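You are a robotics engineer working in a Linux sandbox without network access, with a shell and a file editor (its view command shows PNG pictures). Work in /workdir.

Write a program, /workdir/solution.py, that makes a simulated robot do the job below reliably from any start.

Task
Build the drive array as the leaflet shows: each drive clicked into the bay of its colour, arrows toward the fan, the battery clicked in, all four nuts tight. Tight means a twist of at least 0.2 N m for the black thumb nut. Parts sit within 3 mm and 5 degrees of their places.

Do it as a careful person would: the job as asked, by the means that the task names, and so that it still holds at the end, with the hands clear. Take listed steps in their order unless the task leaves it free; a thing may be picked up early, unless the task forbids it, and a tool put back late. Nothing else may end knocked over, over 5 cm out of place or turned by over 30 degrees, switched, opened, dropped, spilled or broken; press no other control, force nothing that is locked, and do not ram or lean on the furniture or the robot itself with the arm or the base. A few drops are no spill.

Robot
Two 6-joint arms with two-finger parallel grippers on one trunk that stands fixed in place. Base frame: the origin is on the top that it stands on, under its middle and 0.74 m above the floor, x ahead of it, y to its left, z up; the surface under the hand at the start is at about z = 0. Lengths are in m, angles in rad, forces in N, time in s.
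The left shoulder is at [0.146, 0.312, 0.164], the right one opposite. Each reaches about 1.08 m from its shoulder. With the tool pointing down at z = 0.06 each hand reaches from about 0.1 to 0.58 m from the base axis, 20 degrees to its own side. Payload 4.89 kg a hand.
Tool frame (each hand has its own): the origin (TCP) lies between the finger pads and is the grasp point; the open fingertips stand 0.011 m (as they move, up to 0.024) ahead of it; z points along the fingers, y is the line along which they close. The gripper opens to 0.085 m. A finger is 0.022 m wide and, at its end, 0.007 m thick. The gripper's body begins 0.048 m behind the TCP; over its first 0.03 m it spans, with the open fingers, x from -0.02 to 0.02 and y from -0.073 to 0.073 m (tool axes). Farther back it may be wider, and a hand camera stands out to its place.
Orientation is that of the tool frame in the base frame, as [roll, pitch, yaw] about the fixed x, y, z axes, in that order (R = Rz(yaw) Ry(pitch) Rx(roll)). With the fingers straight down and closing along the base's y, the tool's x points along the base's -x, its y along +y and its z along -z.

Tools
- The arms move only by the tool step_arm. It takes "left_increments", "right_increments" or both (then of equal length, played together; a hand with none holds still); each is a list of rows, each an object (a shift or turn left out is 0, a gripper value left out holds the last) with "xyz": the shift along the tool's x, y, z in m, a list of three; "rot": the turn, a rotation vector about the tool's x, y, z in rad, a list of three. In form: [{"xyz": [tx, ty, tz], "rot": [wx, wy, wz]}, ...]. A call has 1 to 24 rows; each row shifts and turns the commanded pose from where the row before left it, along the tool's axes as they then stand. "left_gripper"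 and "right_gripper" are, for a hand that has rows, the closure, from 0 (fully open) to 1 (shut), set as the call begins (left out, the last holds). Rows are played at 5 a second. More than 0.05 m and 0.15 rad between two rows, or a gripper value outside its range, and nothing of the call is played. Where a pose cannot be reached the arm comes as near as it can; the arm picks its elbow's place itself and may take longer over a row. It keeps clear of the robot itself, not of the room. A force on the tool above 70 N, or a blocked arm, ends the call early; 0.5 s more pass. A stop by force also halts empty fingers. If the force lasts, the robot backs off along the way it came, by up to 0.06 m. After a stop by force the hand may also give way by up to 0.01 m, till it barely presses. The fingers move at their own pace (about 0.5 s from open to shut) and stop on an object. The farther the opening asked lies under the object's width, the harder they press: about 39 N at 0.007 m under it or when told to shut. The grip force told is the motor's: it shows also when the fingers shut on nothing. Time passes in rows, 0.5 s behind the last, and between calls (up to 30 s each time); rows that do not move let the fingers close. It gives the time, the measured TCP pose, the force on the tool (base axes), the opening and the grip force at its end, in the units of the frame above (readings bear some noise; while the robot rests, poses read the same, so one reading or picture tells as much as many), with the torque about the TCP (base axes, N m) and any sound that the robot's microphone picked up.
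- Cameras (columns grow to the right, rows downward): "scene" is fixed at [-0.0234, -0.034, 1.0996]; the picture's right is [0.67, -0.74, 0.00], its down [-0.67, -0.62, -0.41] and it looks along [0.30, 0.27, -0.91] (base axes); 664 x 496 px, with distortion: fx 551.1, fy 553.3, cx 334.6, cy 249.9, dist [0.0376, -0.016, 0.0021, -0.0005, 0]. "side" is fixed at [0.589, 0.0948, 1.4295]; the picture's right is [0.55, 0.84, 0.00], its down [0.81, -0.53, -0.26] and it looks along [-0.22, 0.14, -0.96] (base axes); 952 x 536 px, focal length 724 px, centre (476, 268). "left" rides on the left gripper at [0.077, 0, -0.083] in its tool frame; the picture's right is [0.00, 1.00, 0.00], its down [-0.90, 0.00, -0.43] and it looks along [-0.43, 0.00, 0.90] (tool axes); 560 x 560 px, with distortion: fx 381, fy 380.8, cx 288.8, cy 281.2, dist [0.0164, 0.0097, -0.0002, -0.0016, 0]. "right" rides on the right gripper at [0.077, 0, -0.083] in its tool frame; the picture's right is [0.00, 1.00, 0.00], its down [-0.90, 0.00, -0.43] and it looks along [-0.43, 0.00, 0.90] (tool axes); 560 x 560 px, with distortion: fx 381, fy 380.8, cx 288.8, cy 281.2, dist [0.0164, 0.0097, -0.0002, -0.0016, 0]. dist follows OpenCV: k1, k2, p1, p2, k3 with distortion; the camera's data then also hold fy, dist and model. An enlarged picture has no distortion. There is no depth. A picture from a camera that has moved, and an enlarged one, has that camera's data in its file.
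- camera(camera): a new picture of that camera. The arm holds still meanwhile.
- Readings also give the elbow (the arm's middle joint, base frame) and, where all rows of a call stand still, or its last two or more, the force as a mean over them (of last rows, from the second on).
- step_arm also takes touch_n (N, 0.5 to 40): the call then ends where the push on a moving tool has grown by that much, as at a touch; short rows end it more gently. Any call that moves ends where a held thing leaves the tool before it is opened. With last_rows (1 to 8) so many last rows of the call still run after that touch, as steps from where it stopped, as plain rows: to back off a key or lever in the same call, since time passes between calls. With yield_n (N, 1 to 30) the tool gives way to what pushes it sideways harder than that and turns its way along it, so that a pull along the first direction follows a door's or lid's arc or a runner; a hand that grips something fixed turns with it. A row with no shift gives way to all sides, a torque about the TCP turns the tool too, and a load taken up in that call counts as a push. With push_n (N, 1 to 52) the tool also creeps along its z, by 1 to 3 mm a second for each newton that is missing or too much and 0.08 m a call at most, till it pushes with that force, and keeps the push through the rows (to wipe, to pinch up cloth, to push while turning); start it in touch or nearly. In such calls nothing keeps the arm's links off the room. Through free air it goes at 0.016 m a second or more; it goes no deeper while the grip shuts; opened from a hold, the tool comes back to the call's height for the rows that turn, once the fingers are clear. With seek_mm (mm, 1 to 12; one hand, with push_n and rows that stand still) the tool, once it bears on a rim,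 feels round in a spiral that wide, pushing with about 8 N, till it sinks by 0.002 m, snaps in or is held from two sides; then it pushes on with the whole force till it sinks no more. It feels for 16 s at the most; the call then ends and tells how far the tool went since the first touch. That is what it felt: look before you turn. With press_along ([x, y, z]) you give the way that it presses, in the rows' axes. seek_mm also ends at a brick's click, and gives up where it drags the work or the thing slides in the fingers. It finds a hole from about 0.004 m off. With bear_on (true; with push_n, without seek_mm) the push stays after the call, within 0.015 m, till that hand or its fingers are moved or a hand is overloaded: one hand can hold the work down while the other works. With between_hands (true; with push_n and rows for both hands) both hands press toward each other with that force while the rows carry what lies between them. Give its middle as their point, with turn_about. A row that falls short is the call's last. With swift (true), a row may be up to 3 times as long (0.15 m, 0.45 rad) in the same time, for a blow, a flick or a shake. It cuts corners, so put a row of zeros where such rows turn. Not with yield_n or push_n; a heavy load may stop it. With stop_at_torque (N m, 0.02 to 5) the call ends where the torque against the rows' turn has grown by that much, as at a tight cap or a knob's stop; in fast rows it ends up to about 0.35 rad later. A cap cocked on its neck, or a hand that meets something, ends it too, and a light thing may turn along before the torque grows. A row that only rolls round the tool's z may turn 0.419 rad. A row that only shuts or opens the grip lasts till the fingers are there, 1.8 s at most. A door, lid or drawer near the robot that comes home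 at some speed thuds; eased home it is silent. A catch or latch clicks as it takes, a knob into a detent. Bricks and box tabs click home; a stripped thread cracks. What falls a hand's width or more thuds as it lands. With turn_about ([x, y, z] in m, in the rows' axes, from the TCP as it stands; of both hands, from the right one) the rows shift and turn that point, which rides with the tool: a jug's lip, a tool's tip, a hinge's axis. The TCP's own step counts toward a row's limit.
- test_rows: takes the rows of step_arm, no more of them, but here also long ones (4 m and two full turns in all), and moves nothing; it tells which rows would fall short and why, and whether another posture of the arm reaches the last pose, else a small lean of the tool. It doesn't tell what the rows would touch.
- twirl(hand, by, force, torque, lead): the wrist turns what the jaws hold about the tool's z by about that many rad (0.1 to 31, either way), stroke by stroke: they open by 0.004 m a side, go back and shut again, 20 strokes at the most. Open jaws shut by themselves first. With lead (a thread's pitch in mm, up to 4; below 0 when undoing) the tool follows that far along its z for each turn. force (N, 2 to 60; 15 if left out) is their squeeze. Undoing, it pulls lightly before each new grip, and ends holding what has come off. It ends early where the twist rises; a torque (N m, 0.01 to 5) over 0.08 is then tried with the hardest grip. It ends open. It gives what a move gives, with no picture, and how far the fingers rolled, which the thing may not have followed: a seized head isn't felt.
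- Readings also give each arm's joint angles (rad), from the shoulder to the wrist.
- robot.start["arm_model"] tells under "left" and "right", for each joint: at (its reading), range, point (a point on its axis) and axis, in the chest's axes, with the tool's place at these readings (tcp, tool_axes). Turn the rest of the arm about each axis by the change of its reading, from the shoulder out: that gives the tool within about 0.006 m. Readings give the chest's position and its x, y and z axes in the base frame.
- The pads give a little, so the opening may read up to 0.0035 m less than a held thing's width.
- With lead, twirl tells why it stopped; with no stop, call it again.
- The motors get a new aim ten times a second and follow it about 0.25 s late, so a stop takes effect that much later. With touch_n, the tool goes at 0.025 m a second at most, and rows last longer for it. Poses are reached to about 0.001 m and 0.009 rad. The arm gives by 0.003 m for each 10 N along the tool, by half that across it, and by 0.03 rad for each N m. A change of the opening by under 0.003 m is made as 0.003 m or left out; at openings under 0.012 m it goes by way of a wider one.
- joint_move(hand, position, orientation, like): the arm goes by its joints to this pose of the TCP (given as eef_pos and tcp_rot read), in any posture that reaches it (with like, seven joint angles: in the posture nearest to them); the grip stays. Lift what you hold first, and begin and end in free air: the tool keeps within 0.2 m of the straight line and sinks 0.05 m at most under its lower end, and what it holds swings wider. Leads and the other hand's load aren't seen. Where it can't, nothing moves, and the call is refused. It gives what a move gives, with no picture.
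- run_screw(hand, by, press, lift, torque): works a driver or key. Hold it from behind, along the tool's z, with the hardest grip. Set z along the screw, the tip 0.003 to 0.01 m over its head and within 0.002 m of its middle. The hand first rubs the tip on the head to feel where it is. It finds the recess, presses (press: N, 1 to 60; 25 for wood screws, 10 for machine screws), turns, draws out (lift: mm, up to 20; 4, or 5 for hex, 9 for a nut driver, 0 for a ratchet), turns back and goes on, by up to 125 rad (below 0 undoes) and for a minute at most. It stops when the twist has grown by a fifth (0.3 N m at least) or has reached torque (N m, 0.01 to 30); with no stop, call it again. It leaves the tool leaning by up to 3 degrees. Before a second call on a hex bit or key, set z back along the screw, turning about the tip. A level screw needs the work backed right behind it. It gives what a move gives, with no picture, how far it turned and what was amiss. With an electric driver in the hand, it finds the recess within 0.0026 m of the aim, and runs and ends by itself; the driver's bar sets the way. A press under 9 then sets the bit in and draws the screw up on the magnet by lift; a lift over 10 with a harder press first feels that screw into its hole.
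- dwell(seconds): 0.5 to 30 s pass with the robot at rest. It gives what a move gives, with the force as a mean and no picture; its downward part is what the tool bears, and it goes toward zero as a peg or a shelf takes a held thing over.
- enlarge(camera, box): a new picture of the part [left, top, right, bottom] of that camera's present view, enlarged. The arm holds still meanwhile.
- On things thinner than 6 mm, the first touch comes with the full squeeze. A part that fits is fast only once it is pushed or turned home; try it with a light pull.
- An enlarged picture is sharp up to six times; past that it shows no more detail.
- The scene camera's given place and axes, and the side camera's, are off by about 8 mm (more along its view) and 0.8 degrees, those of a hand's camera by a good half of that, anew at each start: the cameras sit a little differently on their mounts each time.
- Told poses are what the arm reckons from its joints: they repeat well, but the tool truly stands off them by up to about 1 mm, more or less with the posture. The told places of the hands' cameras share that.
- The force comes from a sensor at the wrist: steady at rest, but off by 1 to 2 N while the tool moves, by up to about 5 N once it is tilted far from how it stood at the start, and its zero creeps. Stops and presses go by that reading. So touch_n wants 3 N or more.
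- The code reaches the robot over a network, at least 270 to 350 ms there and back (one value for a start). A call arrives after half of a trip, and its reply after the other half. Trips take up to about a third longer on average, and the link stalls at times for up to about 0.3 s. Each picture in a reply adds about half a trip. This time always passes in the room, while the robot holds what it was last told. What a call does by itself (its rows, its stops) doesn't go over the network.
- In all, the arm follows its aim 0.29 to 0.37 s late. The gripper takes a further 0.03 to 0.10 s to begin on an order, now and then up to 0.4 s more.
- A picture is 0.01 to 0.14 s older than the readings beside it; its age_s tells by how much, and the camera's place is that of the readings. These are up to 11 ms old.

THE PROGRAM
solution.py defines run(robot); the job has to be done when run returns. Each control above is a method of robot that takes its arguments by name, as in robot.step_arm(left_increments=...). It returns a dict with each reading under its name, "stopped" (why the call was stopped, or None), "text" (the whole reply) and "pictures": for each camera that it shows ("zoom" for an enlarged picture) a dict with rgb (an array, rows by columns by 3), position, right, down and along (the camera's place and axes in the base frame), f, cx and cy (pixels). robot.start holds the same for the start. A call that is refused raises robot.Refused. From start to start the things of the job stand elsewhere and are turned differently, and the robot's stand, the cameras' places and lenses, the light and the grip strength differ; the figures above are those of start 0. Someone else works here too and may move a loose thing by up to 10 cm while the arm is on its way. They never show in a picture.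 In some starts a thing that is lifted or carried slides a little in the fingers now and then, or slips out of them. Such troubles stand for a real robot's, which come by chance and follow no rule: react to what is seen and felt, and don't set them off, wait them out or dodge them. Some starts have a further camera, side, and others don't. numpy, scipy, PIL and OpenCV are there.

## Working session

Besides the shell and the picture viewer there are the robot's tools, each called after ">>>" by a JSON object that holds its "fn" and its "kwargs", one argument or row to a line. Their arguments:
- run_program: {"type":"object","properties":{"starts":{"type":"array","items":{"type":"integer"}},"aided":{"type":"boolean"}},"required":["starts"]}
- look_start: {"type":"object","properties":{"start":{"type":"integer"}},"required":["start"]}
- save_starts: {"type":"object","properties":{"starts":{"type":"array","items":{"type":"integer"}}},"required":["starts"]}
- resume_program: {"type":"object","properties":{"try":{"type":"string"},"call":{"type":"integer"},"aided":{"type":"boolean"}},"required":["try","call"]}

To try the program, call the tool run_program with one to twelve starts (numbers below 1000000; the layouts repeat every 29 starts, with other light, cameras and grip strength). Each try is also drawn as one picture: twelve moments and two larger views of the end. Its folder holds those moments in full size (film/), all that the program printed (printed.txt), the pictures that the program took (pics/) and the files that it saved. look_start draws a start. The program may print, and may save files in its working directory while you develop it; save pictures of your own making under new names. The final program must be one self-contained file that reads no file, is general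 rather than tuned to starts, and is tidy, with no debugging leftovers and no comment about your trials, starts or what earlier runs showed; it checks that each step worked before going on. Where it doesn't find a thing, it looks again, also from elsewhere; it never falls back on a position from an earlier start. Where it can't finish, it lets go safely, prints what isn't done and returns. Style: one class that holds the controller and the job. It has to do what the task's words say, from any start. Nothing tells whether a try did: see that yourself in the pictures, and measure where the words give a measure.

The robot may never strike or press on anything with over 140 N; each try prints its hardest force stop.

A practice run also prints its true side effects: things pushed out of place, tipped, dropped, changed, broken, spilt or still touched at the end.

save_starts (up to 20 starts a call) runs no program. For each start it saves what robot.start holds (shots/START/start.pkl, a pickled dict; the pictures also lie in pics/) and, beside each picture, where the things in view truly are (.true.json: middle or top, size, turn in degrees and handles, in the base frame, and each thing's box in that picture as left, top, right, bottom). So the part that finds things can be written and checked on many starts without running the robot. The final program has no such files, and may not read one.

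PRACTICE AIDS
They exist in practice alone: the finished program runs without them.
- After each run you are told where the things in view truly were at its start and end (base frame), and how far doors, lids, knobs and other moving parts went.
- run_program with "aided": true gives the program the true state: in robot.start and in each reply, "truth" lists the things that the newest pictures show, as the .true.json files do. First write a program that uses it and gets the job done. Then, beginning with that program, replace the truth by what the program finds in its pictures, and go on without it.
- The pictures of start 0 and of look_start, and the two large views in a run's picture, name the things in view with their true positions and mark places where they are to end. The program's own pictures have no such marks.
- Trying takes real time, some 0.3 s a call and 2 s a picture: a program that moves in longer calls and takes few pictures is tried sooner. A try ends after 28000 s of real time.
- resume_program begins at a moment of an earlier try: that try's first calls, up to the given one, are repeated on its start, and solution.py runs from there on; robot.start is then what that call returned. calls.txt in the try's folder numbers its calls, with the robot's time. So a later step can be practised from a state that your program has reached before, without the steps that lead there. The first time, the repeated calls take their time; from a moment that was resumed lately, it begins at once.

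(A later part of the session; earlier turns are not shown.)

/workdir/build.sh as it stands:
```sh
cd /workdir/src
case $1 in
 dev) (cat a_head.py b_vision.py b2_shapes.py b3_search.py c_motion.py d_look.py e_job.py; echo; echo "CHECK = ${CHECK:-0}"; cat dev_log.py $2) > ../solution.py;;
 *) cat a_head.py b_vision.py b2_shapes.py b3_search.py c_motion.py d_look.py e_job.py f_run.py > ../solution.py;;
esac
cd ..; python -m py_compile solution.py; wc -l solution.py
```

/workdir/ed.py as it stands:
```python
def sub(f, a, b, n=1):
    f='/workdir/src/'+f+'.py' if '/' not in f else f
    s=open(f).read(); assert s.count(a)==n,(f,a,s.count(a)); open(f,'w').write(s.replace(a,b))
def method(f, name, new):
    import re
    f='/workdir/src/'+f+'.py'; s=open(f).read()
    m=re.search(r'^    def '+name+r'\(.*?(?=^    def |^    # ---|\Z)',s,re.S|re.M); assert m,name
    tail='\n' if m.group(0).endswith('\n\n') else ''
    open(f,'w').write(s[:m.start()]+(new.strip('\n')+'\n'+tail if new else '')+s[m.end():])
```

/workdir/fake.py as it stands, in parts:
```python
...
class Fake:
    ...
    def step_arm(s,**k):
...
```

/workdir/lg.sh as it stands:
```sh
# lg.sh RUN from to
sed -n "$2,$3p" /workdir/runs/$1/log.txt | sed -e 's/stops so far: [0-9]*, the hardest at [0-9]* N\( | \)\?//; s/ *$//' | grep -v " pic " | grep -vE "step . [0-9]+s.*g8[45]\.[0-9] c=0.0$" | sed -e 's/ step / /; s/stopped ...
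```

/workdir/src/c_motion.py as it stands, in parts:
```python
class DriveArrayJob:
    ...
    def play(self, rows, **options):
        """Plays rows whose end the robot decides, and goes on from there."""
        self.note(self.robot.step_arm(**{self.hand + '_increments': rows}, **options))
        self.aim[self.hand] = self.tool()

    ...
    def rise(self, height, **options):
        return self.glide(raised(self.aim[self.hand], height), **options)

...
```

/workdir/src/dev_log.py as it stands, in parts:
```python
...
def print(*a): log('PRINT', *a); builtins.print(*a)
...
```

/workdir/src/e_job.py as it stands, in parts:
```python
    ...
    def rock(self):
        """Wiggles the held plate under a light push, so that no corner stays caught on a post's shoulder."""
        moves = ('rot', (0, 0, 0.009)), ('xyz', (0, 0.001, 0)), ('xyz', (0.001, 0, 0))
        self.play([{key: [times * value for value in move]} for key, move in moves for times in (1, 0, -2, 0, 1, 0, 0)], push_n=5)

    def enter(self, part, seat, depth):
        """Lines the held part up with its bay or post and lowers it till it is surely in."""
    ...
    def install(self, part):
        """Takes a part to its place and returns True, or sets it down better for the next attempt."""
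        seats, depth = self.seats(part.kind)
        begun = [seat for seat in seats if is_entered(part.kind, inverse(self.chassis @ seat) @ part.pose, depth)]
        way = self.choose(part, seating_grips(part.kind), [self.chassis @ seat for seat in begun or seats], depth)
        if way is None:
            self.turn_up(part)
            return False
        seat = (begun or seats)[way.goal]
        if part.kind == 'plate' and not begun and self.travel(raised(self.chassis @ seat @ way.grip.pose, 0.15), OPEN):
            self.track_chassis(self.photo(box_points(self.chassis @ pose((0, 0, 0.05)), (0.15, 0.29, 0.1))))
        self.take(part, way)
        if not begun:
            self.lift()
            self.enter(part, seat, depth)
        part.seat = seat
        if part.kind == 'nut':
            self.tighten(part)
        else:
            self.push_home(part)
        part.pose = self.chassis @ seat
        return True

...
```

```bash
cd /workdir && bash lg.sh 013_start49 830 900 260 | grep -A40 "install nut \[39" | head -50; sed -n 752p runs/013_start49/log.txt | cut -c1-100; sed -n 750p runs/013_start49/log.txt | cut -c1-600; sed -n 743p runs/013_start49/log.txt | cut -c1-600
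```

```text
===== install nut [39.6 87.2 8.0] y130.2 t0.2
776 TEST right hand would fall short: row 16, 17 (row 16: the arm would meet the robot's body; short by 0.005 m and 0.017 rad; no clear posture reaches the last pose from here; it does with the tool turned by [-0.244, 0.087, 0.0] rad about the base axes)
777 TEST right hand would fall short: row 16, 17 (row 16: the arm would meet the robot's body; short by 0.005 m and 0.017 rad; no clear posture reaches the last pose from here; it does with the tool turned by [-0.244, 0.087, 0.0] rad about the base axes)
778 TEST right hand would fall short: row 16, 17 (row 16: the arm would meet the robot's body; short by 0.005 m and 0.017 rad; no clear posture reaches the last pose from here; it does with the tool turned by [-0.244, 0.087, 0.0] rad about the base axes)
WAY right cost 0.52 gap 38 grip [-0.0 0.0 19.0] y0.0 t0.0 take [39.7 87.2 27.0] y-79.8 t0.2 put [226.7 117.3 161.0] y-90.1 t0.0
782 R 1830s [41.9 87.5 75.6] [-0.1 0.1 100.2] F [-1.3 0.7 -0.3] g38.1 c=0.55
  fit take nut nut 0.81 [39.9 87.5 8.5] y-80.0 t0.3 d [0.3 0.3 0.5]
784 R 1832s [39.9 87.3 62.5] [-0.1 0.1 100.2] F [-0.8 0.9 -0.3] g38.1
785 R 1835s [40.1 87.3 27.8] [-0.1 0.1 100.2] F [-0.4 1.0 -0.2] g38.1 touch_n=5
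786 R 1837s [40.1 87.2 27.9] [-0.1 0.1 100.2] F [-0.3 0.9 -0.1] g26.7 c=1.0
787 R 1839s [39.9 86.8 62.7] [-0.1 0.1 100.2] F [-1.0 0.8 -0.2] g26.7 touch_n=15
789 R 1842s [229.0 116.8 211.6] [0.1 0.1 90.0] F [-0.4 -0.3 -0.0] g26.7
  fit measure nut 0.87 [228.9 116.7 192.3] y-90.0 t0.2 d [-0.2 0.9 -2.5]
INHAND [1.3 -0.2 19.4] y-180.0 t179.9 moved [1.3 -0.2 0.4]
  fit target nut post 0.75 [226.8 116.9 146.0] y-0.1 t0.0 d [1.6 1.1 0.0]
GOAL [226.8 116.9 142.0] y-90.1 t0.0
791 R 1844s [227.0 116.5 179.7] [0.1 0.1 90.0] F [-0.5 0.3 -0.4] g26.7
792 R 1846s [227.4 115.6 179.6] [0.1 0.1 90.0] F [-0.4 0.7 0.2] g26.7
793 R 1848s [226.6 115.4 173.8] [0.1 0.1 90.0] F [-0.6 0.7 0.8] g26.7 touch_n=4 r5 TOUCH
794 R 1853s [226.9 116.8 168.6] [-0.0 0.1 90.0] F [-0.8 1.1 7.6] g26.7 push_n=9 seek_mm=3 the right tool went since the first touch: [0.0, 0.001, -0.0045] | r3 it sank and bears again, or is held from two sides
795 twir R 1914s [226.7 117.6 165.9] [0.3 -0.6 90.1] F [-0.5 0.5 -0.2] g40.8 by=25 fingers rolled: 15.708 | strokes: 6
796 R 1915s [226.9 117.7 185.7] [0.3 -0.6 90.1] F [-0.4 0.6 0.1] g40.8 c=0.53
  fit offset nut nut 0.88 [226.7 117.1 147.2] y-90.9 t0.2 d [-0.0 0.2 5.2]
OFFSET [-0.2 -0.0 5.2] y-0.7 t0.2
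798 R 1918s [227.7 117.0 167.0] [0.4 0.1 90.1] F [-0.6 0.3 -0.4] g40.8
799 R 1919s [226.0 117.7 167.0] [0.0 -0.1 90.1] F [-0.9 0.4 -0.3] g40.8
800 R 1921s [227.1 115.6 166.9] [0.5 -0.9 90.0] F [-0.8 0.2 0.3] g40.8
801 twir R 1983s [226.4 117.0 164.0] [-0.2 -0.7 90.3] F [-1.1 0.5 -0.3] g40.8 by=25 fingers rolled: 15.708 | strokes: 6
PRINT nut: the fingers met something on their way down
670 step R 1487s [39.6 87.0 34.1] [0.5 0.1 -80.1] F [-0.1 0.7 -0.2] g38.1 touch_n=5 right hand out of reach, approached as far as the arm can: row 7 (row 7: the arm would meet the robot's body; short by 0.005 m and 0.0 rad)
662 TEST right hand would fall short: row 15, 16 (row 15: the arm would meet the robot's body; short by 0.001 m and 0.052 rad; no clear posture reaches the last pose from here; it does with the tool turned by [-0.244, 0.087, 0.0] rad about the base axes)
```

```bash
cd /workdir && for s in 29 30 31 32 33 34 35 38 42 44 49 51; do echo "== $s: TEST $(grep -c TEST runs/013_start$s/log.txt) outreach $(grep -c 'out of reach' runs/013_start$s/log.txt) seek $(grep -c seek_mm runs/013_start$s/log.txt) turn_up $(grep -c '== turn_up' runs/013_start$s/log.txt) leant $(grep -c 'leant\|brush\|touched' runs/013_start$s/log.txt) inspF $(grep -c 'INSPECT False' runs/013_start$s/log.txt) heard: $(grep -o 'heard[^|]*' runs/013_start$s/log.txt | sort | uniq -c | tr '\n' ';' | cut -c1-300)"; done; cat runs/013_start42/printed.txt | head
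```

```text
== 29: TEST 1 outreach 0 seek 2 turn_up 3 leant 0 inspF 3 heard:       5 heard: snap ;
== 30: TEST 0 outreach 0 seek 7 turn_up 0 leant 0 inspF 0 heard:       1 heard: snap;      4 heard: snap ;
== 31: TEST 0 outreach 0 seek 3 turn_up 1 leant 0 inspF 0 heard:       4 heard: snap;      1 heard: snap ;
== 32: TEST 1 outreach 0 seek 2 turn_up 1 leant 0 inspF 0 heard:       2 heard: snap;      3 heard: snap ;
== 33: TEST 0 outreach 0 seek 6 turn_up 1 leant 0 inspF 0 heard:       3 heard: snap;      2 heard: snap ;
== 34: TEST 1 outreach 0 seek 5 turn_up 0 leant 0 inspF 0 heard:       2 heard: snap;      3 heard: snap ;
== 35: TEST 0 outreach 0 seek 8 turn_up 1 leant 0 inspF 1 heard:       2 heard: snap;      3 heard: snap ;
== 38: TEST 0 outreach 0 seek 3 turn_up 3 leant 0 inspF 0 heard:       1 heard: snap;      4 heard: snap ;
== 42: TEST 0 outreach 0 seek 3 turn_up 2 leant 0 inspF 0 heard:       4 heard: snap;      1 heard: snap ;
== 44: TEST 2 outreach 0 seek 7 turn_up 4 leant 0 inspF 0 heard:       3 heard: snap;      2 heard: snap ;
== 49: TEST 9 outreach 1 seek 4 turn_up 2 leant 0 inspF 3 heard:       1 heard: snap;      4 heard: snap ;
== 51: TEST 2 outreach 0 seek 2 turn_up 1 leant 0 inspF 0 heard:       5 heard: snap ;
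The drive array is built.
```

```bash
cd /workdir
cp solution.py tmp/sol013.py
cat > solution.py <<'E'
import numpy as np
def run(robot):
    def show(tag,r):
        print(tag,np.round(np.array(r['right_eef_pos'])*1000,1),np.round(np.degrees(r['right_tcp_rot']),1),np.round(r['right_force'],1),r['stopped'])
    def truth():
        t=robot.camera(camera='scene')['truth']
        print([(x['name'][-6:],x['centre'],x['yaw'],x['tilt']) for x in t if 'plate' in x['name'] or 'filter' in x['name'] or 'batt' in x['name']])
    truth()
    moves = ('rot', (0, 0, 0.009)), ('xyz', (0, 0.001, 0)), ('xyz', (0.001, 0, 0))
    for reach in (2,3):
        for key,move in moves:
            show(f'{reach} {key} {move}',robot.step_arm(right_increments=[{key: [times * reach* value for value in move]} for times in (1, 0, -2, 0, 1, 0, 0)],push_n=5))
        truth()
E
```

```text
(no output)
```

>>> {"fn": "resume_program", "kwargs": {
  "try": "013_start49",
  "call": 363,
  "aided": true
}}

```text
start 49: the program ran to its end; ended at 676 s after 9 calls; force stops 0; side effects: array lid is still touched; picture: runs/014_start49/film.png
truly, at the start (base frame, m): black fan cassette middle [0.425, 0.045, 0.058], turned -90.0 degrees; white dust filter middle [0.425, -0.015, 0.062], turned -90.0 degrees; silver top plate middle [0.428, 0.24, 0.029], turned -90.0 degrees; silver sleeve middle [0.245, 0.05, 0.052], turned -90.0 degrees; silver sleeve middle [0.245, -0.005, 0.052], turned -90.0 degrees; silver sleeve middle [0.31, 0.05, 0.052], turned -90.0 degrees; silver sleeve middle [0.31, -0.005, 0.052], turned -90.0 degrees; red drive middle [0.29, 0.5, 0.061], turned -90.0 degrees; yellow drive middle [0.29, 0.42, 0.061], turned -90.0 degrees; green drive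 middle [0.29, 0.54, 0.061], turned -90.0 degrees; blue drive middle [0.29, 0.46, 0.061], turned -90.0 degrees; orange battery middle [0.377, 0.496, 0.045], turned -159.0 degrees; black thumb nut middle [0.04, 0.088, 0.008], turned -125.0 degrees; black thumb nut middle [0.224, -0.068, 0.017], turned 38.0 degrees; black thumb nut middle [0.311, -0.118, 0.008], turned -109.0 degrees; black thumb nut middle [0.234, -0.152, 0.012], turned 83.0 degrees
truly, at the end (base frame, m): black fan cassette middle [0.277, 0.176, 0.068], turned -90.0 degrees; white dust filter middle [0.277, 0.141, 0.072], turned -90.0 degrees; silver top plate middle [0.276, 0.24, 0.151], turned -90.0 degrees; silver sleeve middle [0.227, 0.118, 0.088], turned -82.0 degrees; silver sleeve middle [0.327, 0.362, 0.088], turned -23.0 degrees; silver sleeve middle [0.227, 0.362, 0.088], turned -68.0 degrees; silver sleeve middle [0.327, 0.118, 0.088], turned -70.0 degrees; red drive middle [0.277, 0.314, 0.071], turned -90.0 degrees; yellow drive middle [0.277, 0.281, 0.071], turned -90.0 degrees; green drive middle [0.277, 0.248, 0.071], turned -90.0 degrees; blue drive middle [0.277, 0.215, 0.071], turned -90.0 degrees; orange battery middle [0.278, 0.35, 0.055], turned -90.0 degrees; black thumb nut middle [0.04, 0.088, 0.008], turned -125.0 degrees; black thumb nut middle [0.224, -0.068, 0.017], turned 38.0 degrees; black thumb nut middle [0.311, -0.118, 0.008], turned -109.0 degrees; black thumb nut middle [0.234, -0.152, 0.012], turned 83.0 degrees
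[('filter', [0.277, 0.141, 0.072], -90.0, 0), (' plate', [0.276, 0.24, 0.153], -90.0, 1), ('attery', [0.278, 0.35, 0.055], -90.0, 1)]
2 rot (0, 0, 0.009) [276.9 238.3 176.6] [179.7  -0.4 -90. ] [1.4 0.2 1.3] None
2 xyz (0, 0.001, 0) [276.9 238.  176.5] [ 1.797e+02 -1.000e-01 -9.000e+01] [ 1.3  1.  -0.3] None
2 xyz (0.001, 0, 0) [276.8 238.3 176.5] [179.7   0.  -90. ] [2.3 0.2 2.5] None
[('filter', [0.277, 0.141, 0.072], -90.0, 0), (' plate', [0.276, 0.24, 0.151], -90.0, 0), ('attery', [0.278, 0.35, 0.055], -90.0, 0)]
3 rot (0, 0, 0.009) [276.7 237.8 176.5] [179.9   0.2 -89.9] [0.2 0.1 2.5] None
3 xyz (0, 0.001, 0) [277.  238.3 176.5] [-180.     0.3  -90.1] [-0.9  0.1  2.1] None
3 xyz (0.001, 0, 0) [276.7 238.2 176.5] [179.8   0.2 -90.1] [ 2.4  0.4 -0.6] None
[('filter', [0.277, 0.141, 0.072], -90.0, 0), (' plate', [0.276, 0.24, 0.151], -90.0, 0), ('attery', [0.278, 0.35, 0.055], -90.0, 0)]
```

```bash
cd /workdir && python - <<'E'
from ed import *
sub('e_job',"""        self.play([{key: [times * value for value in move]} for key, move in moves for times in (1, 0, -2, 0, 1, 0, 0)], push_n=5)
""","""        for reach in (1, 2):
            self.play([{key: [times * reach * value for value in move]} for key, move in moves for times in (1, 0, -2, 0, 1, 0, 0)], push_n=5)
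""")
sub('e_job',"""            self.enter(part, seat, depth)
        part.seat = seat
""","""            self.enter(part, seat, depth)
        elif part.kind == 'plate':
            self.rise(0.005)
        part.seat = seat
""")
E
bash build.sh dev
for s in 29 35; do a=$(grep -n "slipped out" runs/013_start$s/log.txt | grep PRINT | head -1 | cut -d: -f1); bash lg.sh 013_start$s $((a-8)) $((a+32)) 260; echo; done; grep -l -i "slip\|left the" runs/008*/log.txt
```

```text
1604 solution.py
  fit take nut nut 0.85 [424.0 281.4 20.7] y1.2 t90.0 d [1.0 0.4 -1.3]
577 L 1521s [425.7 296.2 70.7] [3.2 30.6 93.5] F [2.2 -0.9 0.0] g38.1
578 L 1522s [426.1 294.6 70.7] [2.6 29.5 93.3] F [2.2 -0.7 0.0] g38.1
579 L 1524s [425.5 295.9 70.8] [2.9 30.1 93.4] F [2.1 -1.0 0.1] g38.1
580 L 1527s [425.1 296.2 36.5] [3.0 30.1 93.4] F [2.0 -0.7 0.1] g38.1 touch_n=5
581 L 1529s [425.1 296.2 36.5] [2.9 30.1 93.4] F [1.8 -0.6 0.4] g24.8 c=1.0
582 L 1531s [424.5 296.1 71.4] [2.9 30.1 93.4] F [2.0 -0.4 -0.4] g24.8 touch_n=15
584 L 1537s [429.2 344.7 91.4] [-0.6 -60.1 90.7] F [-2.9 0.1 -0.1] g0.0  r20 the held thing left the tool
PRINT nut: it slipped out of the fingers
===== recover nut [429.2 360.6 76.7] y-89.8 t0.3
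585 L 1539s [429.1 344.4 131.4] [-0.6 -60.1 90.6] F [-3.2 -0.1 0.2] g0.0
SIGHT nut 0.76 [402.7 359.6 17.0] y0.0 t0.0
===== inspect nut [385.4 -164.0 8.0] y0.0 t0.0
  fit nut 0.59 3 views
INSPECT False [385.4 -164.0 8.0] y0.0 t0.0
===== inspect nut [452.9 92.5 8.0] y0.0 t0.0
  fit nut 0.28 3 views
INSPECT False [452.9 92.5 8.0] y0.0 t0.0
===== inspect nut [454.4 -272.0 8.0] y0.0 t0.0

329 R 575s [259.6 -101.3 146.4] [-0.3 0.1 -111.8] F [0.4 -0.7 0.1] g27.9 c=0.67
  fit take sleeve sleeve 0.78 [260.4 -100.1 52.5] y68.2 t0.5 d [0.8 -0.7 0.1]
331 R 577s [260.6 -100.6 132.8] [-0.2 0.0 -111.9] F [-0.0 -0.2 0.6] g27.9
332 R 580s [261.3 -100.1 97.3] [-0.2 0.0 -111.9] F [0.0 -0.5 0.5] g27.9 touch_n=5
333 R 582s [261.1 -100.1 97.3] [-0.4 0.0 -111.9] F [-0.6 0.1 0.8] g15.0 c=1.0
334 R 584s [261.3 -100.8 132.5] [-0.1 -0.1 -111.9] F [0.0 -0.5 -0.2] g15.0 touch_n=15
336 R 586s [261.1 -100.8 231.9] [0.0 0.0 -111.9] F [-0.7 -1.0 0.4] g0.0  r4 the held thing left the tool
PRINT sleeve: it slipped out of the fingers
===== recover sleeve [261.0 -101.1 187.1] y68.1 t0.0
337 R 588s [261.4 -100.5 272.1] [-0.1 -0.1 -111.9] F [-0.2 -0.5 0.6] g0.0
SIGHT sleeve 0.75 [260.7 -154.1 51.4] y1.6 t0.1; 0.47 [292.8 -168.3 18.7] y168.2 t84.8
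===== install sleeve [260.7 -154.1 51.4] y1.6 t0.1
WAY right cost 0.05 gap 28 grip [-0.0 0.0 44.4] y0.0 t0.0 take [260.8 -154.1 95.8] y46.6 t0.1 put [278.1 212.0 132.4] y90.0 t0.0
350 R 614s [261.5 -153.4 145.8] [-0.1 0.0 -133.5] F [0.1 -0.2 0.2] g28.6 c=0.67
  fit take sleeve sleeve 0.88 [260.8 -154.4 52.0] y46.6 t0.2 d [0.2 -0.2 0.6]
352 R 616s [261.1 -155.0 131.9] [-0.7 -0.4 -133.6] F [0.1 0.0 0.4] g28.6
353 R 618s [261.7 -153.6 131.9] [0.3 -0.6 -133.6] F [-0.1 -0.4 0.4] g28.6
354 R 619s [260.8 -154.1 130.6] [0.0 0.5 -133.6] F [0.1 -0.2 0.5] g28.6
355 R 622s [260.3 -154.4 96.3] [0.0 0.5 -133.6] F [0.2 -0.4 0.6] g28.6 touch_n=5
356 R 624s [260.3 -154.4 96.4] [0.0 0.5 -133.6] F [-0.1 -0.2 0.8] g16.0 c=1.0
357 R 626s [260.5 -154.1 131.1] [0.0 0.5 -133.6] F [-0.5 -0.4 -0.5] g16.0 touch_n=15
359 R 631s [278.9 213.2 272.8] [0.1 0.0 -90.0] F [0.1 0.0 -0.2] g16.0
  fit measure sleeve 0.85 [279.9 212.1 229.1] y90.0 t0.7 d [1.3 0.2 -1.7]
INHAND [-0.2 -1.3 43.7] y180.0 t179.3 moved [-0.2 -1.3 -0.8]
  fit track_chassis chassis 0.81 [228.3 89.7 45.8] y0.1 t0.2 d [0.2 -0.3 0.8]
  fit target sleeve post 0.69 [278.3 212.4 146.0] y0.1 t0.0 d [1.7 2.1 0.0]
GOAL [278.3 212.4 88.0] y90.1 t0.0
361 R 633s [277.1 210.7 239.1] [0.0 0.9 -90.0] F [0.2 -0.2 0.1] g16.0
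362 R 635s [277.1 212.8 238.9] [-0.1 0.2 -90.0] F [-0.1 -0.5 -0.1] g16.0
363 R 636s [276.2 211.4 238.7] [1.0 0.3 -90.0] F [0.2 -0.4 0.1] g16.0
364 R 639s [276.0 211.9 223.5] [1.0 0.3 -90.0] F [0.1 -0.5 0.3] g16.0 touch_n=4
365 R 641s [275.8 212.2 221.7] [1.0 0.4 -90.0] F [0.3 0.9 -0.1] g16.0 touch_n=12 r4 TOUCH

runs/008_start14/log.txt
```

>>> {"fn": "run_program", "kwargs": {
  "starts": [65,66,68,69,70,72,74,75,76,77,79,81]
}}

```text
start 65: the program ran to its end; ended at 1692 s after 640 calls; force stops 0; side effects: none; picture: runs/015_start65/film.png
truly, at the start (base frame, m): black fan cassette middle [0.375, -0.105, 0.058], turned -90.0 degrees; white dust filter middle [0.375, -0.165, 0.062], turned -90.0 degrees; silver top plate middle [0.378, 0.09, 0.029], turned -90.0 degrees; silver sleeve middle [0.195, -0.1, 0.052], turned -90.0 degrees; silver sleeve middle [0.195, -0.155, 0.052], turned -90.0 degrees; silver sleeve middle [0.26, -0.1, 0.052], turned -90.0 degrees; silver sleeve middle [0.26, -0.155, 0.052], turned -90.0 degrees; red drive middle [0.24, 0.35, 0.061], turned -90.0 degrees; yellow drive middle [0.24, 0.27, 0.061], turned -90.0 degrees; green drive middle [0.24, 0.39, 0.061], turned -90.0 degrees; blue drive middle [0.24, 0.31, 0.061], turned -90.0 degrees; orange battery middle [0.392, 0.348, 0.045], turned 47.0 degrees; black thumb nut middle [0.366, -0.205, 0.017], turned -159.0 degrees; black thumb nut middle [0.09, -0.048, 0.008], turned 95.0 degrees; black thumb nut middle [0.161, -0.27, 0.01], turned 84.0 degrees; black thumb nut middle [0.143, -0.221, 0.01], turned 153.0 degrees
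truly, at the end (base frame, m): black fan cassette middle [0.227, 0.026, 0.068], turned -90.0 degrees; white dust filter middle [0.227, -0.009, 0.072], turned -90.0 degrees; silver top plate middle [0.228, 0.09, 0.151], turned -90.0 degrees; silver sleeve middle [0.178, -0.032, 0.088], turned -70.0 degrees; silver sleeve middle [0.176, 0.212, 0.088], turned -57.0 degrees; silver sleeve middle [0.277, -0.032, 0.088], turned -69.0 degrees; silver sleeve middle [0.277, 0.212, 0.088], turned -54.0 degrees; red drive middle [0.227, 0.164, 0.071], turned -90.0 degrees; yellow drive middle [0.227, 0.131, 0.071], turned -90.0 degrees; green drive middle [0.227, 0.098, 0.071], turned -90.0 degrees; blue drive middle [0.227, 0.065, 0.071], turned -90.0 degrees; orange battery middle [0.227, 0.2, 0.055], turned 90.0 degrees; black thumb nut middle [0.177, -0.032, 0.143], turned -146.0 degrees; black thumb nut middle [0.277, -0.032, 0.143], turned 30.0 degrees; black thumb nut middle [0.177, 0.212, 0.143], turned 82.0 degrees; black thumb nut middle [0.277, 0.212, 0.143], turned 121.0 degrees
plate: no grip on it is in reach
nut: it is not where it was
The drive array is built.

start 66: the program ran to its end; ended at 1500 s after 623 calls; force stops 0; side effects: none; picture: runs/015_start66/film.png
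truly, at the start (base frame, m): black fan cassette middle [0.375, -0.105, 0.058], turned -90.0 degrees; white dust filter middle [0.375, -0.165, 0.062], turned -90.0 degrees; silver top plate middle [0.378, 0.09, 0.029], turned -90.0 degrees; silver sleeve middle [0.195, -0.1, 0.052], turned -90.0 degrees; silver sleeve middle [0.195, -0.155, 0.052], turned -90.0 degrees; silver sleeve middle [0.26, -0.1, 0.052], turned -90.0 degrees; silver sleeve middle [0.26, -0.155, 0.052], turned -90.0 degrees; red drive middle [0.24, 0.35, 0.061], turned -90.0 degrees; yellow drive middle [0.24, 0.27, 0.061], turned -90.0 degrees; green drive middle [0.24, 0.39, 0.061], turned -90.0 degrees; blue drive middle [0.24, 0.31, 0.061], turned -90.0 degrees; orange battery middle [0.349, 0.355, 0.045], turned 47.0 degrees; black thumb nut middle [0.118, -0.068, 0.008], turned 6.0 degrees; black thumb nut middle [0.28, -0.264, 0.008], turned -140.0 degrees; black thumb nut middle [0.049, -0.196, 0.008], turned -47.0 degrees; black thumb nut middle [0.36, -0.232, 0.017], turned -48.0 degrees
truly, at the end (base frame, m): white dust filter middle [0.228, -0.009, 0.072], turned -90.0 degrees; silver top plate middle [0.228, 0.09, 0.151], turned -90.0 degrees; silver sleeve middle [0.279, 0.212, 0.088], turned -68.0 degrees; silver sleeve middle [0.278, -0.032, 0.088], turned -68.0 degrees; silver sleeve middle [0.177, -0.032, 0.088], turned -68.0 degrees; red drive middle [0.228, 0.164, 0.071], turned -90.0 degrees; yellow drive middle [0.228, 0.131, 0.071], turned -90.0 degrees; green drive middle [0.228, 0.098, 0.071], turned -90.0 degrees; blue drive middle [0.228, 0.065, 0.071], turned -90.0 degrees; orange battery middle [0.228, 0.2, 0.055], turned 90.0 degrees; black thumb nut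 middle [0.118, -0.068, 0.008], turned 6.0 degrees; black thumb nut middle [0.278, 0.212, 0.143], turned -113.0 degrees; black thumb nut middle [0.278, -0.032, 0.143], turned -103.0 degrees; black thumb nut middle [0.178, -0.032, 0.143], turned -33.0 degrees; white key cap middle [0.195, -0.369, 0.016], turned -74.0 degrees; purple key cap middle [0.265, -0.369, 0.016], turned -78.0 degrees
plate: the fingers did not get hold of it
nut: the fingers met something on their way down
nut: the left arm finds no way to fold back
Stopped: the left arm finds no way to fold back. Not done: nut.

start 68: the program ran to its end; ended at 1073 s after 665 calls; force stops 0; side effects: none; picture: runs/015_start68/film.png
truly, at the start (base frame, m): black fan cassette middle [0.425, 0.045, 0.058], turned -90.0 degrees; white dust filter middle [0.425, -0.015, 0.062], turned -90.0 degrees; silver top plate middle [0.428, 0.24, 0.029], turned -90.0 degrees; silver sleeve middle [0.245, 0.05, 0.052], turned -90.0 degrees; silver sleeve middle [0.245, -0.005, 0.052], turned -90.0 degrees; silver sleeve middle [0.31, 0.05, 0.052], turned -90.0 degrees; silver sleeve middle [0.31, -0.005, 0.052], turned -90.0 degrees; red drive middle [0.29, 0.5, 0.061], turned -90.0 degrees; yellow drive middle [0.29, 0.42, 0.061], turned -90.0 degrees; green drive middle [0.29, 0.54, 0.061], turned -90.0 degrees; blue drive middle [0.29, 0.46, 0.061], turned -90.0 degrees; orange battery middle [0.493, 0.484, 0.045], turned 173.0 degrees; black thumb nut middle [0.294, -0.112, 0.01], turned 36.0 degrees; black thumb nut middle [0.097, -0.029, 0.008], turned 120.0 degrees; black thumb nut middle [0.227, -0.115, 0.008], turned -120.0 degrees; black thumb nut middle [0.097, 0.105, 0.008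], turned 122.0 degrees
truly, at the end (base frame, m): black fan cassette middle [0.425, 0.045, 0.058], turned -90.0 degrees; white dust filter middle [0.425, -0.015, 0.062], turned -90.0 degrees; silver top plate middle [0.428, 0.24, 0.029], turned -90.0 degrees; silver sleeve middle [0.245, 0.05, 0.052], turned -90.0 degrees; silver sleeve middle [0.245, -0.005, 0.052], turned -90.0 degrees; silver sleeve middle [0.31, 0.05, 0.052], turned -90.0 degrees; silver sleeve middle [0.31, -0.005, 0.052], turned -90.0 degrees; red drive middle [0.278, 0.314, 0.071], turned -90.0 degrees; yellow drive middle [0.278, 0.281, 0.071], turned -90.0 degrees; green drive middle [0.278, 0.248, 0.071], turned -90.0 degrees; blue drive middle [0.278, 0.215, 0.071], turned -90.0 degrees; orange battery middle [0.148, 0.048, 0.036], turned 90.0 degrees; black thumb nut middle [0.294, -0.112, 0.01], turned 36.0 degrees; black thumb nut middle [0.097, -0.029, 0.008], turned 120.0 degrees; black thumb nut middle [0.227, -0.115, 0.008], turned -120.0 degrees; black thumb nut middle [0.097, 0.105, 0.008], turned 122.0 degrees
battery: it slipped out of the fingers
Stopped: too many attempts have failed. Not done: battery, fan, filter, sleeve, sleeve, sleeve, sleeve, plate, nut, nut, nut, nut.

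start 69: the program ran to its end; ended at 1654 s after 572 calls; force stops 0; side effects: none; picture: runs/015_start69/film.png
truly, at the start (base frame, m): black fan cassette middle [0.375, -0.105, 0.058], turned -90.0 degrees; white dust filter middle [0.375, -0.165, 0.062], turned -90.0 degrees; silver top plate middle [0.378, 0.09, 0.029], turned -90.0 degrees; silver sleeve middle [0.195, -0.1, 0.052], turned -90.0 degrees; silver sleeve middle [0.195, -0.155, 0.052], turned -90.0 degrees; silver sleeve middle [0.26, -0.1, 0.052], turned -90.0 degrees; silver sleeve middle [0.26, -0.155, 0.052], turned -90.0 degrees; red drive middle [0.24, 0.35, 0.061], turned -90.0 degrees; yellow drive middle [0.24, 0.27, 0.061], turned -90.0 degrees; green drive middle [0.24, 0.39, 0.061], turned -90.0 degrees; blue drive middle [0.24, 0.31, 0.061], turned -90.0 degrees; orange battery middle [0.414, 0.283, 0.045], turned 113.0 degrees; black thumb nut middle [0.08, -0.053, 0.008], turned 27.0 degrees; black thumb nut middle [0.018, -0.197, 0.008], turned -112.0 degrees; black thumb nut middle [0.071, -0.196, 0.008], turned -73.0 degrees; black thumb nut middle [0.366, -0.27, 0.012], turned 100.0 degrees
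truly, at the end (base frame, m): black fan cassette middle [0.226, 0.025, 0.068], turned -90.0 degrees; white dust filter middle [0.226, -0.01, 0.072], turned -90.0 degrees; silver top plate middle [0.226, 0.089, 0.151], turned -90.0 degrees; silver sleeve middle [0.276, 0.211, 0.088], turned -66.0 degrees; silver sleeve middle [0.176, 0.211, 0.088], turned -42.0 degrees; silver sleeve middle [0.276, -0.032, 0.088], turned -69.0 degrees; silver sleeve middle [0.176, -0.033, 0.088], turned -70.0 degrees; red drive middle [0.226, 0.163, 0.071], turned -90.0 degrees; yellow drive middle [0.226, 0.13, 0.071], turned -90.0 degrees; green drive middle [0.226, 0.097, 0.071], turned -90.0 degrees; blue drive middle [0.226, 0.064, 0.071], turned -90.0 degrees; orange battery middle [0.226, 0.199, 0.055], turned 90.0 degrees; black thumb nut middle [0.176, 0.211, 0.143], turned -1.0 degrees; black thumb nut middle [0.276, -0.033, 0.143], turned 5.0 degrees; black thumb nut middle [0.176, -0.033, 0.143], turned -106.0 degrees; black thumb nut middle [0.276, 0.211, 0.143], turned 79.0 degrees
The drive array is built.

start 70: the program ran to its end; ended at 1644 s after 598 calls; force stops 0; side effects: none; picture: runs/015_start70/film.png
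truly, at the start (base frame, m): black fan cassette middle [0.375, -0.105, 0.058], turned -90.0 degrees; white dust filter middle [0.375, -0.165, 0.062], turned -90.0 degrees; silver top plate middle [0.378, 0.09, 0.029], turned -90.0 degrees; silver sleeve middle [0.195, -0.1, 0.052], turned -90.0 degrees; silver sleeve middle [0.195, -0.155, 0.052], turned -90.0 degrees; silver sleeve middle [0.26, -0.1, 0.052], turned -90.0 degrees; silver sleeve middle [0.26, -0.155, 0.052], turned -90.0 degrees; red drive middle [0.24, 0.35, 0.061], turned -90.0 degrees; yellow drive middle [0.24, 0.27, 0.061], turned -90.0 degrees; green drive middle [0.24, 0.39, 0.061], turned -90.0 degrees; blue drive middle [0.24, 0.31, 0.061], turned -90.0 degrees; orange battery middle [0.417, 0.293, 0.045], turned 162.0 degrees; black thumb nut middle [0.076, -0.111, 0.008], turned 2.0 degrees; black thumb nut middle [0.324, -0.27, 0.01], turned 73.0 degrees; black thumb nut middle [0.053, -0.213, 0.008], turned 18.0 degrees; black thumb nut middle [0.381, -0.246, 0.017], turned 93.0 degrees
truly, at the end (base frame, m): black fan cassette middle [0.228, 0.026, 0.068], turned -90.0 degrees; white dust filter middle [0.227, -0.009, 0.072], turned -90.0 degrees; silver top plate middle [0.227, 0.09, 0.151], turned -90.0 degrees; silver sleeve middle [0.177, -0.032, 0.088], turned -86.0 degrees; silver sleeve middle [0.177, 0.212, 0.088], turned -66.0 degrees; silver sleeve middle [0.278, -0.032, 0.088], turned -65.0 degrees; silver sleeve middle [0.277, 0.212, 0.088], turned -50.0 degrees; red drive middle [0.227, 0.164, 0.071], turned -90.0 degrees; yellow drive middle [0.227, 0.131, 0.071], turned -90.0 degrees; green drive middle [0.227, 0.098, 0.071], turned -90.0 degrees; blue drive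 middle [0.227, 0.065, 0.071], turned -90.0 degrees; orange battery middle [0.228, 0.2, 0.055], turned 90.0 degrees; black thumb nut middle [0.278, 0.212, 0.143], turned -16.0 degrees; black thumb nut middle [0.178, 0.212, 0.143], turned 87.0 degrees; black thumb nut middle [0.177, -0.032, 0.143], turned -30.0 degrees; black thumb nut middle [0.277, -0.032, 0.143], turned 91.0 degrees
plate: it slipped out of the fingers
plate: it slipped out of the fingers
The drive array is built.

start 72: the program ran to its end; ended at 1609 s after 559 calls; force stops 0; side effects: none; picture: runs/015_start72/film.png
truly, at the start (base frame, m): black fan cassette middle [0.425, -0.005, 0.058], turned -90.0 degrees; white dust filter middle [0.425, -0.065, 0.062], turned -90.0 degrees; silver top plate middle [0.428, 0.19, 0.029], turned -90.0 degrees; silver sleeve middle [0.245, 0.0, 0.052], turned -90.0 degrees; silver sleeve middle [0.245, -0.055, 0.052], turned -90.0 degrees; silver sleeve middle [0.31, 0.0, 0.052], turned -90.0 degrees; silver sleeve middle [0.31, -0.055, 0.052], turned -90.0 degrees; red drive middle [0.29, 0.45, 0.061], turned -90.0 degrees; yellow drive middle [0.29, 0.37, 0.061], turned -90.0 degrees; green drive middle [0.29, 0.49, 0.061], turned -90.0 degrees; blue drive middle [0.29, 0.41, 0.061], turned -90.0 degrees; orange battery middle [0.468, 0.376, 0.045], turned -102.0 degrees; black thumb nut middle [0.119, -0.064, 0.008], turned -35.0 degrees; black thumb nut middle [0.159, -0.13, 0.008], turned -52.0 degrees; black thumb nut middle [0.182, -0.007, 0.008], turned 120.0 degrees; black thumb nut middle [0.448, -0.16, 0.012], turned 96.0 degrees
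truly, at the end (base frame, m): white dust filter middle [0.277, 0.092, 0.072], turned -90.0 degrees; silver top plate middle [0.277, 0.19, 0.151], turned -90.0 degrees; silver sleeve middle [0.227, 0.313, 0.088], turned -24.0 degrees; silver sleeve middle [0.327, 0.312, 0.088], turned -22.0 degrees; silver sleeve middle [0.327, 0.069, 0.088], turned -89.0 degrees; silver sleeve middle [0.227, 0.069, 0.088], turned -95.0 degrees; red drive middle [0.277, 0.264, 0.071], turned -90.0 degrees; yellow drive middle [0.277, 0.231, 0.071], turned -90.0 degrees; green drive middle [0.277, 0.198, 0.071], turned -90.0 degrees; blue drive middle [0.277, 0.165, 0.071], turned -90.0 degrees; orange battery middle [0.278, 0.3, 0.055], turned -90.0 degrees; black thumb nut middle [0.327, 0.068, 0.143], turned -34.0 degrees; black thumb nut middle [0.227, 0.068, 0.143], turned -72.0 degrees; black thumb nut middle [0.328, 0.312, 0.143], turned -50.0 degrees; black thumb nut middle [0.228, 0.312, 0.143], turned 148.0 degrees; drive chassis middle [0.277, 0.19, 0.078], turned -90.0 degrees
The drive array is built.

start 74: the program ran to its end; ended at 1931 s after 674 calls; force stops 0; side effects: none; picture: runs/015_start74/film.png
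truly, at the start (base frame, m): black fan cassette middle [0.375, -0.105, 0.058], turned -90.0 degrees; white dust filter middle [0.375, -0.165, 0.062], turned -90.0 degrees; silver top plate middle [0.378, 0.09, 0.029], turned -90.0 degrees; silver sleeve middle [0.195, -0.1, 0.052], turned -90.0 degrees; silver sleeve middle [0.195, -0.155, 0.052], turned -90.0 degrees; silver sleeve middle [0.26, -0.1, 0.052], turned -90.0 degrees; silver sleeve middle [0.26, -0.155, 0.052], turned -90.0 degrees; red drive middle [0.24, 0.35, 0.061], turned -90.0 degrees; yellow drive middle [0.24, 0.27, 0.061], turned -90.0 degrees; green drive middle [0.24, 0.39, 0.061], turned -90.0 degrees; blue drive middle [0.24, 0.31, 0.061], turned -90.0 degrees; orange battery middle [0.359, 0.339, 0.045], turned 95.0 degrees; black thumb nut middle [0.035, -0.181, 0.008], turned 142.0 degrees; black thumb nut middle [0.171, -0.208, 0.017], turned 175.0 degrees; black thumb nut middle [0.117, -0.171, 0.008], turned 2.0 degrees; black thumb nut middle [0.134, -0.048, 0.008], turned 84.0 degrees
truly, at the end (base frame, m): black fan cassette middle [0.226, 0.026, 0.068], turned -90.0 degrees; white dust filter middle [0.226, -0.009, 0.072], turned -90.0 degrees; silver top plate middle [0.226, 0.09, 0.151], turned -90.0 degrees; silver sleeve middle [0.277, 0.212, 0.088], turned -66.0 degrees; silver sleeve middle [0.177, 0.212, 0.088], turned -44.0 degrees; silver sleeve middle [0.276, -0.033, 0.088], turned -69.0 degrees; silver sleeve middle [0.176, -0.032, 0.088], turned -68.0 degrees; red drive middle [0.227, 0.164, 0.071], turned -90.0 degrees; yellow drive middle [0.227, 0.131, 0.071], turned -90.0 degrees; green drive middle [0.227, 0.098, 0.071], turned -90.0 degrees; blue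 drive middle [0.227, 0.065, 0.071], turned -90.0 degrees; orange battery middle [0.227, 0.2, 0.055], turned 90.0 degrees; black thumb nut middle [0.177, 0.212, 0.143], turned 106.0 degrees; black thumb nut middle [0.176, -0.032, 0.143], turned 171.0 degrees; black thumb nut middle [0.277, 0.212, 0.143], turned -8.0 degrees; black thumb nut middle [0.276, -0.032, 0.143], turned 82.0 degrees
nut: the fingers did not get hold of it
The drive array is built.

start 75: the program ran to its end; ended at 1610 s after 568 calls; force stops 0; side effects: none; picture: runs/015_start75/film.png
truly, at the start (base frame, m): black fan cassette middle [0.425, -0.055, 0.058], turned -90.0 degrees; white dust filter middle [0.425, -0.115, 0.062], turned -90.0 degrees; silver top plate middle [0.428, 0.14, 0.029], turned -90.0 degrees; silver sleeve middle [0.245, -0.05, 0.052], turned -90.0 degrees; silver sleeve middle [0.245, -0.105, 0.052], turned -90.0 degrees; silver sleeve middle [0.31, -0.05, 0.052], turned -90.0 degrees; silver sleeve middle [0.31, -0.105, 0.052], turned -90.0 degrees; red drive middle [0.29, 0.4, 0.061], turned -90.0 degrees; yellow drive middle [0.29, 0.32, 0.061], turned -90.0 degrees; green drive middle [0.29, 0.44, 0.061], turned -90.0 degrees; blue drive middle [0.29, 0.36, 0.061], turned -90.0 degrees; orange battery middle [0.411, 0.429, 0.045], turned 131.0 degrees; black thumb nut middle [0.212, -0.143, 0.017], turned -70.0 degrees; black thumb nut middle [0.159, -0.099, 0.008], turned 7.0 degrees; black thumb nut middle [0.392, -0.219, 0.01], turned -82.0 degrees; black thumb nut middle [0.269, -0.157, 0.017], turned -95.0 degrees
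truly, at the end (base frame, m): black fan cassette middle [0.276, 0.077, 0.068], turned -91.0 degrees; white dust filter middle [0.275, 0.042, 0.072], turned -91.0 degrees; silver top plate middle [0.276, 0.14, 0.151], turned -91.0 degrees; silver sleeve middle [0.225, 0.019, 0.088], turned -99.0 degrees; silver sleeve middle [0.325, 0.019, 0.088], turned -72.0 degrees; silver sleeve middle [0.227, 0.263, 0.088], turned -49.0 degrees; silver sleeve middle [0.328, 0.262, 0.088], turned -39.0 degrees; red drive middle [0.277, 0.214, 0.071], turned -91.0 degrees; yellow drive middle [0.276, 0.181, 0.071], turned -90.0 degrees; green drive middle [0.276, 0.148, 0.071], turned -91.0 degrees; blue drive middle [0.276, 0.115, 0.071], turned -91.0 degrees; orange battery middle [0.277, 0.25, 0.055], turned 90.0 degrees; black thumb nut middle [0.327, 0.262, 0.143], turned -52.0 degrees; black thumb nut middle [0.325, 0.018, 0.143], turned -3.0 degrees; black thumb nut middle [0.227, 0.263, 0.143], turned -61.0 degrees; black thumb nut middle [0.225, 0.019, 0.143], turned -117.0 degrees
nut: it is not where it was
The drive array is built.

start 76: the program ran to its end; ended at 1552 s after 513 calls; force stops 0; side effects: none; picture: runs/015_start76/film.png
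truly, at the start (base frame, m): black fan cassette middle [0.425, -0.005, 0.058], turned -90.0 degrees; white dust filter middle [0.425, -0.065, 0.062], turned -90.0 degrees; silver top plate middle [0.428, 0.19, 0.029], turned -90.0 degrees; silver sleeve middle [0.245, 0.0, 0.052], turned -90.0 degrees; silver sleeve middle [0.245, -0.055, 0.052], turned -90.0 degrees; silver sleeve middle [0.31, 0.0, 0.052], turned -90.0 degrees; silver sleeve middle [0.31, -0.055, 0.052], turned -90.0 degrees; red drive middle [0.29, 0.45, 0.061], turned -90.0 degrees; yellow drive middle [0.29, 0.37, 0.061], turned -90.0 degrees; green drive middle [0.29, 0.49, 0.061], turned -90.0 degrees; blue drive middle [0.29, 0.41, 0.061], turned -90.0 degrees; orange battery middle [0.489, 0.391, 0.045], turned 24.0 degrees; black thumb nut middle [0.37, -0.17, 0.01], turned -103.0 degrees; black thumb nut middle [0.138, 0.043, 0.008], turned -134.0 degrees; black thumb nut middle [0.312, -0.167, 0.01], turned -119.0 degrees; black thumb nut middle [0.253, -0.124, 0.017], turned -115.0 degrees
truly, at the end (base frame, m): black fan cassette middle [0.276, 0.126, 0.068], turned -90.0 degrees; white dust filter middle [0.276, 0.091, 0.072], turned -90.0 degrees; silver top plate middle [0.277, 0.19, 0.151], turned -90.0 degrees; silver sleeve middle [0.226, 0.068, 0.088], turned -94.0 degrees; silver sleeve middle [0.326, 0.068, 0.088], turned -67.0 degrees; silver sleeve middle [0.227, 0.312, 0.088], turned -24.0 degrees; silver sleeve middle [0.327, 0.312, 0.088], turned -23.0 degrees; red drive middle [0.277, 0.264, 0.071], turned -90.0 degrees; yellow drive middle [0.277, 0.231, 0.071], turned -90.0 degrees; green drive middle [0.277, 0.198, 0.071], turned -90.0 degrees; blue drive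 middle [0.277, 0.165, 0.071], turned -90.0 degrees; orange battery middle [0.277, 0.3, 0.055], turned 90.0 degrees; black thumb nut middle [0.227, 0.312, 0.143], turned -86.0 degrees; black thumb nut middle [0.226, 0.068, 0.143], turned -151.0 degrees; black thumb nut middle [0.327, 0.312, 0.143], turned -98.0 degrees; black thumb nut middle [0.326, 0.068, 0.143], turned -123.0 degrees
The drive array is built.

start 77: the program ran to its end; ended at 1664 s after 593 calls; force stops 0; side effects: none; picture: runs/015_start77/film.png
truly, at the start (base frame, m): black fan cassette middle [0.375, -0.105, 0.058], turned -90.0 degrees; white dust filter middle [0.375, -0.165, 0.062], turned -90.0 degrees; silver top plate middle [0.378, 0.09, 0.029], turned -90.0 degrees; silver sleeve middle [0.195, -0.1, 0.052], turned -90.0 degrees; silver sleeve middle [0.195, -0.155, 0.052], turned -90.0 degrees; silver sleeve middle [0.26, -0.1, 0.052], turned -90.0 degrees; silver sleeve middle [0.26, -0.155, 0.052], turned -90.0 degrees; red drive middle [0.24, 0.35, 0.061], turned -90.0 degrees; yellow drive middle [0.24, 0.27, 0.061], turned -90.0 degrees; green drive middle [0.24, 0.39, 0.061], turned -90.0 degrees; blue drive middle [0.24, 0.31, 0.061], turned -90.0 degrees; orange battery middle [0.36, 0.383, 0.045], turned -13.0 degrees; black thumb nut middle [0.341, -0.234, 0.017], turned 28.0 degrees; black thumb nut middle [0.286, -0.271, 0.01], turned -33.0 degrees; black thumb nut middle [0.072, -0.116, 0.008], turned 144.0 degrees; black thumb nut middle [0.053, -0.235, 0.008], turned -35.0 degrees
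truly, at the end (base frame, m): black fan cassette middle [0.228, 0.026, 0.068], turned -90.0 degrees; white dust filter middle [0.228, -0.009, 0.072], turned -90.0 degrees; silver top plate middle [0.227, 0.089, 0.151], turned -90.0 degrees; silver sleeve middle [0.178, -0.033, 0.088], turned -91.0 degrees; silver sleeve middle [0.176, 0.211, 0.088], turned -66.0 degrees; silver sleeve middle [0.278, -0.033, 0.088], turned -68.0 degrees; silver sleeve middle [0.276, 0.212, 0.088], turned -56.0 degrees; red drive middle [0.226, 0.164, 0.071], turned -89.0 degrees; yellow drive middle [0.227, 0.131, 0.071], turned -90.0 degrees; green drive middle [0.227, 0.098, 0.071], turned -89.0 degrees; blue drive middle [0.227, 0.065, 0.071], turned -89.0 degrees; black thumb nut middle [0.278, -0.032, 0.143], turned 40.0 degrees; black thumb nut middle [0.176, 0.211, 0.143], turned -17.0 degrees; black thumb nut middle [0.178, -0.033, 0.143], turned 85.0 degrees; black thumb nut middle [0.276, 0.212, 0.143], turned -48.0 degrees; drive chassis middle [0.227, 0.09, 0.078], turned -90.0 degrees
nut: it sits askew in the fingers
The drive array is built.

start 79: the program ran to its end; ended at 1542 s after 532 calls; force stops 0; side effects: none; picture: runs/015_start79/film.png
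truly, at the start (base frame, m): black fan cassette middle [0.085, 0.059, 0.049], turned -6.0 degrees; white dust filter middle [0.425, -0.015, 0.062], turned -90.0 degrees; silver top plate middle [0.428, 0.24, 0.029], turned -90.0 degrees; silver sleeve middle [0.245, 0.05, 0.052], turned -90.0 degrees; silver sleeve middle [0.245, -0.005, 0.052], turned -90.0 degrees; silver sleeve middle [0.31, 0.05, 0.052], turned -90.0 degrees; silver sleeve middle [0.31, -0.005, 0.052], turned -90.0 degrees; red drive middle [0.29, 0.5, 0.061], turned -90.0 degrees; yellow drive middle [0.29, 0.42, 0.061], turned -90.0 degrees; green drive middle [0.29, 0.54, 0.061], turned -90.0 degrees; blue drive middle [0.29, 0.46, 0.061], turned -90.0 degrees; orange battery middle [0.449, 0.476, 0.045], turned -51.0 degrees; black thumb nut middle [0.145, 0.056, 0.008], turned -72.0 degrees; black thumb nut middle [0.312, -0.095, 0.017], turned 101.0 degrees; black thumb nut middle [0.246, -0.078, 0.017], turned -18.0 degrees; black thumb nut middle [0.079, -0.116, 0.008], turned -167.0 degrees
truly, at the end (base frame, m): black fan cassette middle [0.275, 0.177, 0.068], turned 89.0 degrees; white dust filter middle [0.274, 0.141, 0.072], turned -90.0 degrees; silver top plate middle [0.277, 0.241, 0.151], turned -90.0 degrees; silver sleeve middle [0.225, 0.119, 0.088], turned -92.0 degrees; silver sleeve middle [0.326, 0.362, 0.088], turned -22.0 degrees; silver sleeve middle [0.227, 0.362, 0.088], turned -25.0 degrees; silver sleeve middle [0.325, 0.118, 0.088], turned -81.0 degrees; red drive middle [0.276, 0.314, 0.071], turned -91.0 degrees; yellow drive middle [0.276, 0.281, 0.071], turned -90.0 degrees; green drive middle [0.276, 0.248, 0.071], turned -91.0 degrees; blue drive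 middle [0.276, 0.215, 0.071], turned -91.0 degrees; orange battery middle [0.277, 0.35, 0.055], turned 90.0 degrees; black thumb nut middle [0.325, 0.118, 0.143], turned -88.0 degrees; black thumb nut middle [0.327, 0.362, 0.143], turned 139.0 degrees; black thumb nut middle [0.225, 0.119, 0.143], turned -44.0 degrees; black thumb nut middle [0.227, 0.363, 0.143], turned 125.0 degrees
The drive array is built.

start 81: the program ran to its end; ended at 1677 s after 578 calls; force stops 0; side effects: none; picture: runs/015_start81/film.png
truly, at the start (base frame, m): black fan cassette middle [0.375, -0.105, 0.058], turned -90.0 degrees; white dust filter middle [0.375, -0.165, 0.062], turned -90.0 degrees; silver top plate middle [0.378, 0.09, 0.029], turned -90.0 degrees; silver sleeve middle [0.195, -0.1, 0.052], turned -90.0 degrees; silver sleeve middle [0.195, -0.155, 0.052], turned -90.0 degrees; silver sleeve middle [0.26, -0.1, 0.052], turned -90.0 degrees; silver sleeve middle [0.26, -0.155, 0.052], turned -90.0 degrees; red drive middle [0.24, 0.35, 0.061], turned -90.0 degrees; yellow drive middle [0.24, 0.27, 0.061], turned -90.0 degrees; green drive middle [0.24, 0.39, 0.061], turned -90.0 degrees; blue drive middle [0.24, 0.31, 0.061], turned -90.0 degrees; orange battery middle [0.418, 0.28, 0.045], turned 91.0 degrees; black thumb nut middle [0.114, -0.286, 0.008], turned -40.0 degrees; black thumb nut middle [0.121, -0.159, 0.008], turned 71.0 degrees; black thumb nut middle [0.124, -0.053, 0.008], turned -77.0 degrees; black thumb nut middle [0.278, -0.263, 0.008], turned 156.0 degrees
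truly, at the end (base frame, m): black fan cassette middle [0.226, 0.025, 0.068], turned -90.0 degrees; white dust filter middle [0.227, -0.009, 0.072], turned -90.0 degrees; silver top plate middle [0.226, 0.09, 0.151], turned -90.0 degrees; silver sleeve middle [0.277, 0.211, 0.088], turned -67.0 degrees; silver sleeve middle [0.177, 0.211, 0.088], turned -67.0 degrees; silver sleeve middle [0.276, -0.033, 0.088], turned -68.0 degrees; silver sleeve middle [0.176, -0.032, 0.088], turned -68.0 degrees; red drive middle [0.227, 0.164, 0.071], turned -90.0 degrees; yellow drive middle [0.227, 0.131, 0.071], turned -90.0 degrees; green drive middle [0.227, 0.098, 0.071], turned -90.0 degrees; blue drive middle [0.226, 0.065, 0.071], turned -90.0 degrees; orange battery middle [0.227, 0.2, 0.055], turned 90.0 degrees; black thumb nut middle [0.177, 0.212, 0.143], turned 20.0 degrees; black thumb nut middle [0.276, -0.033, 0.143], turned 36.0 degrees; black thumb nut middle [0.277, 0.211, 0.143], turned -118.0 degrees; black thumb nut middle [0.176, -0.032, 0.143], turned 173.0 degrees
The drive array is built.
```

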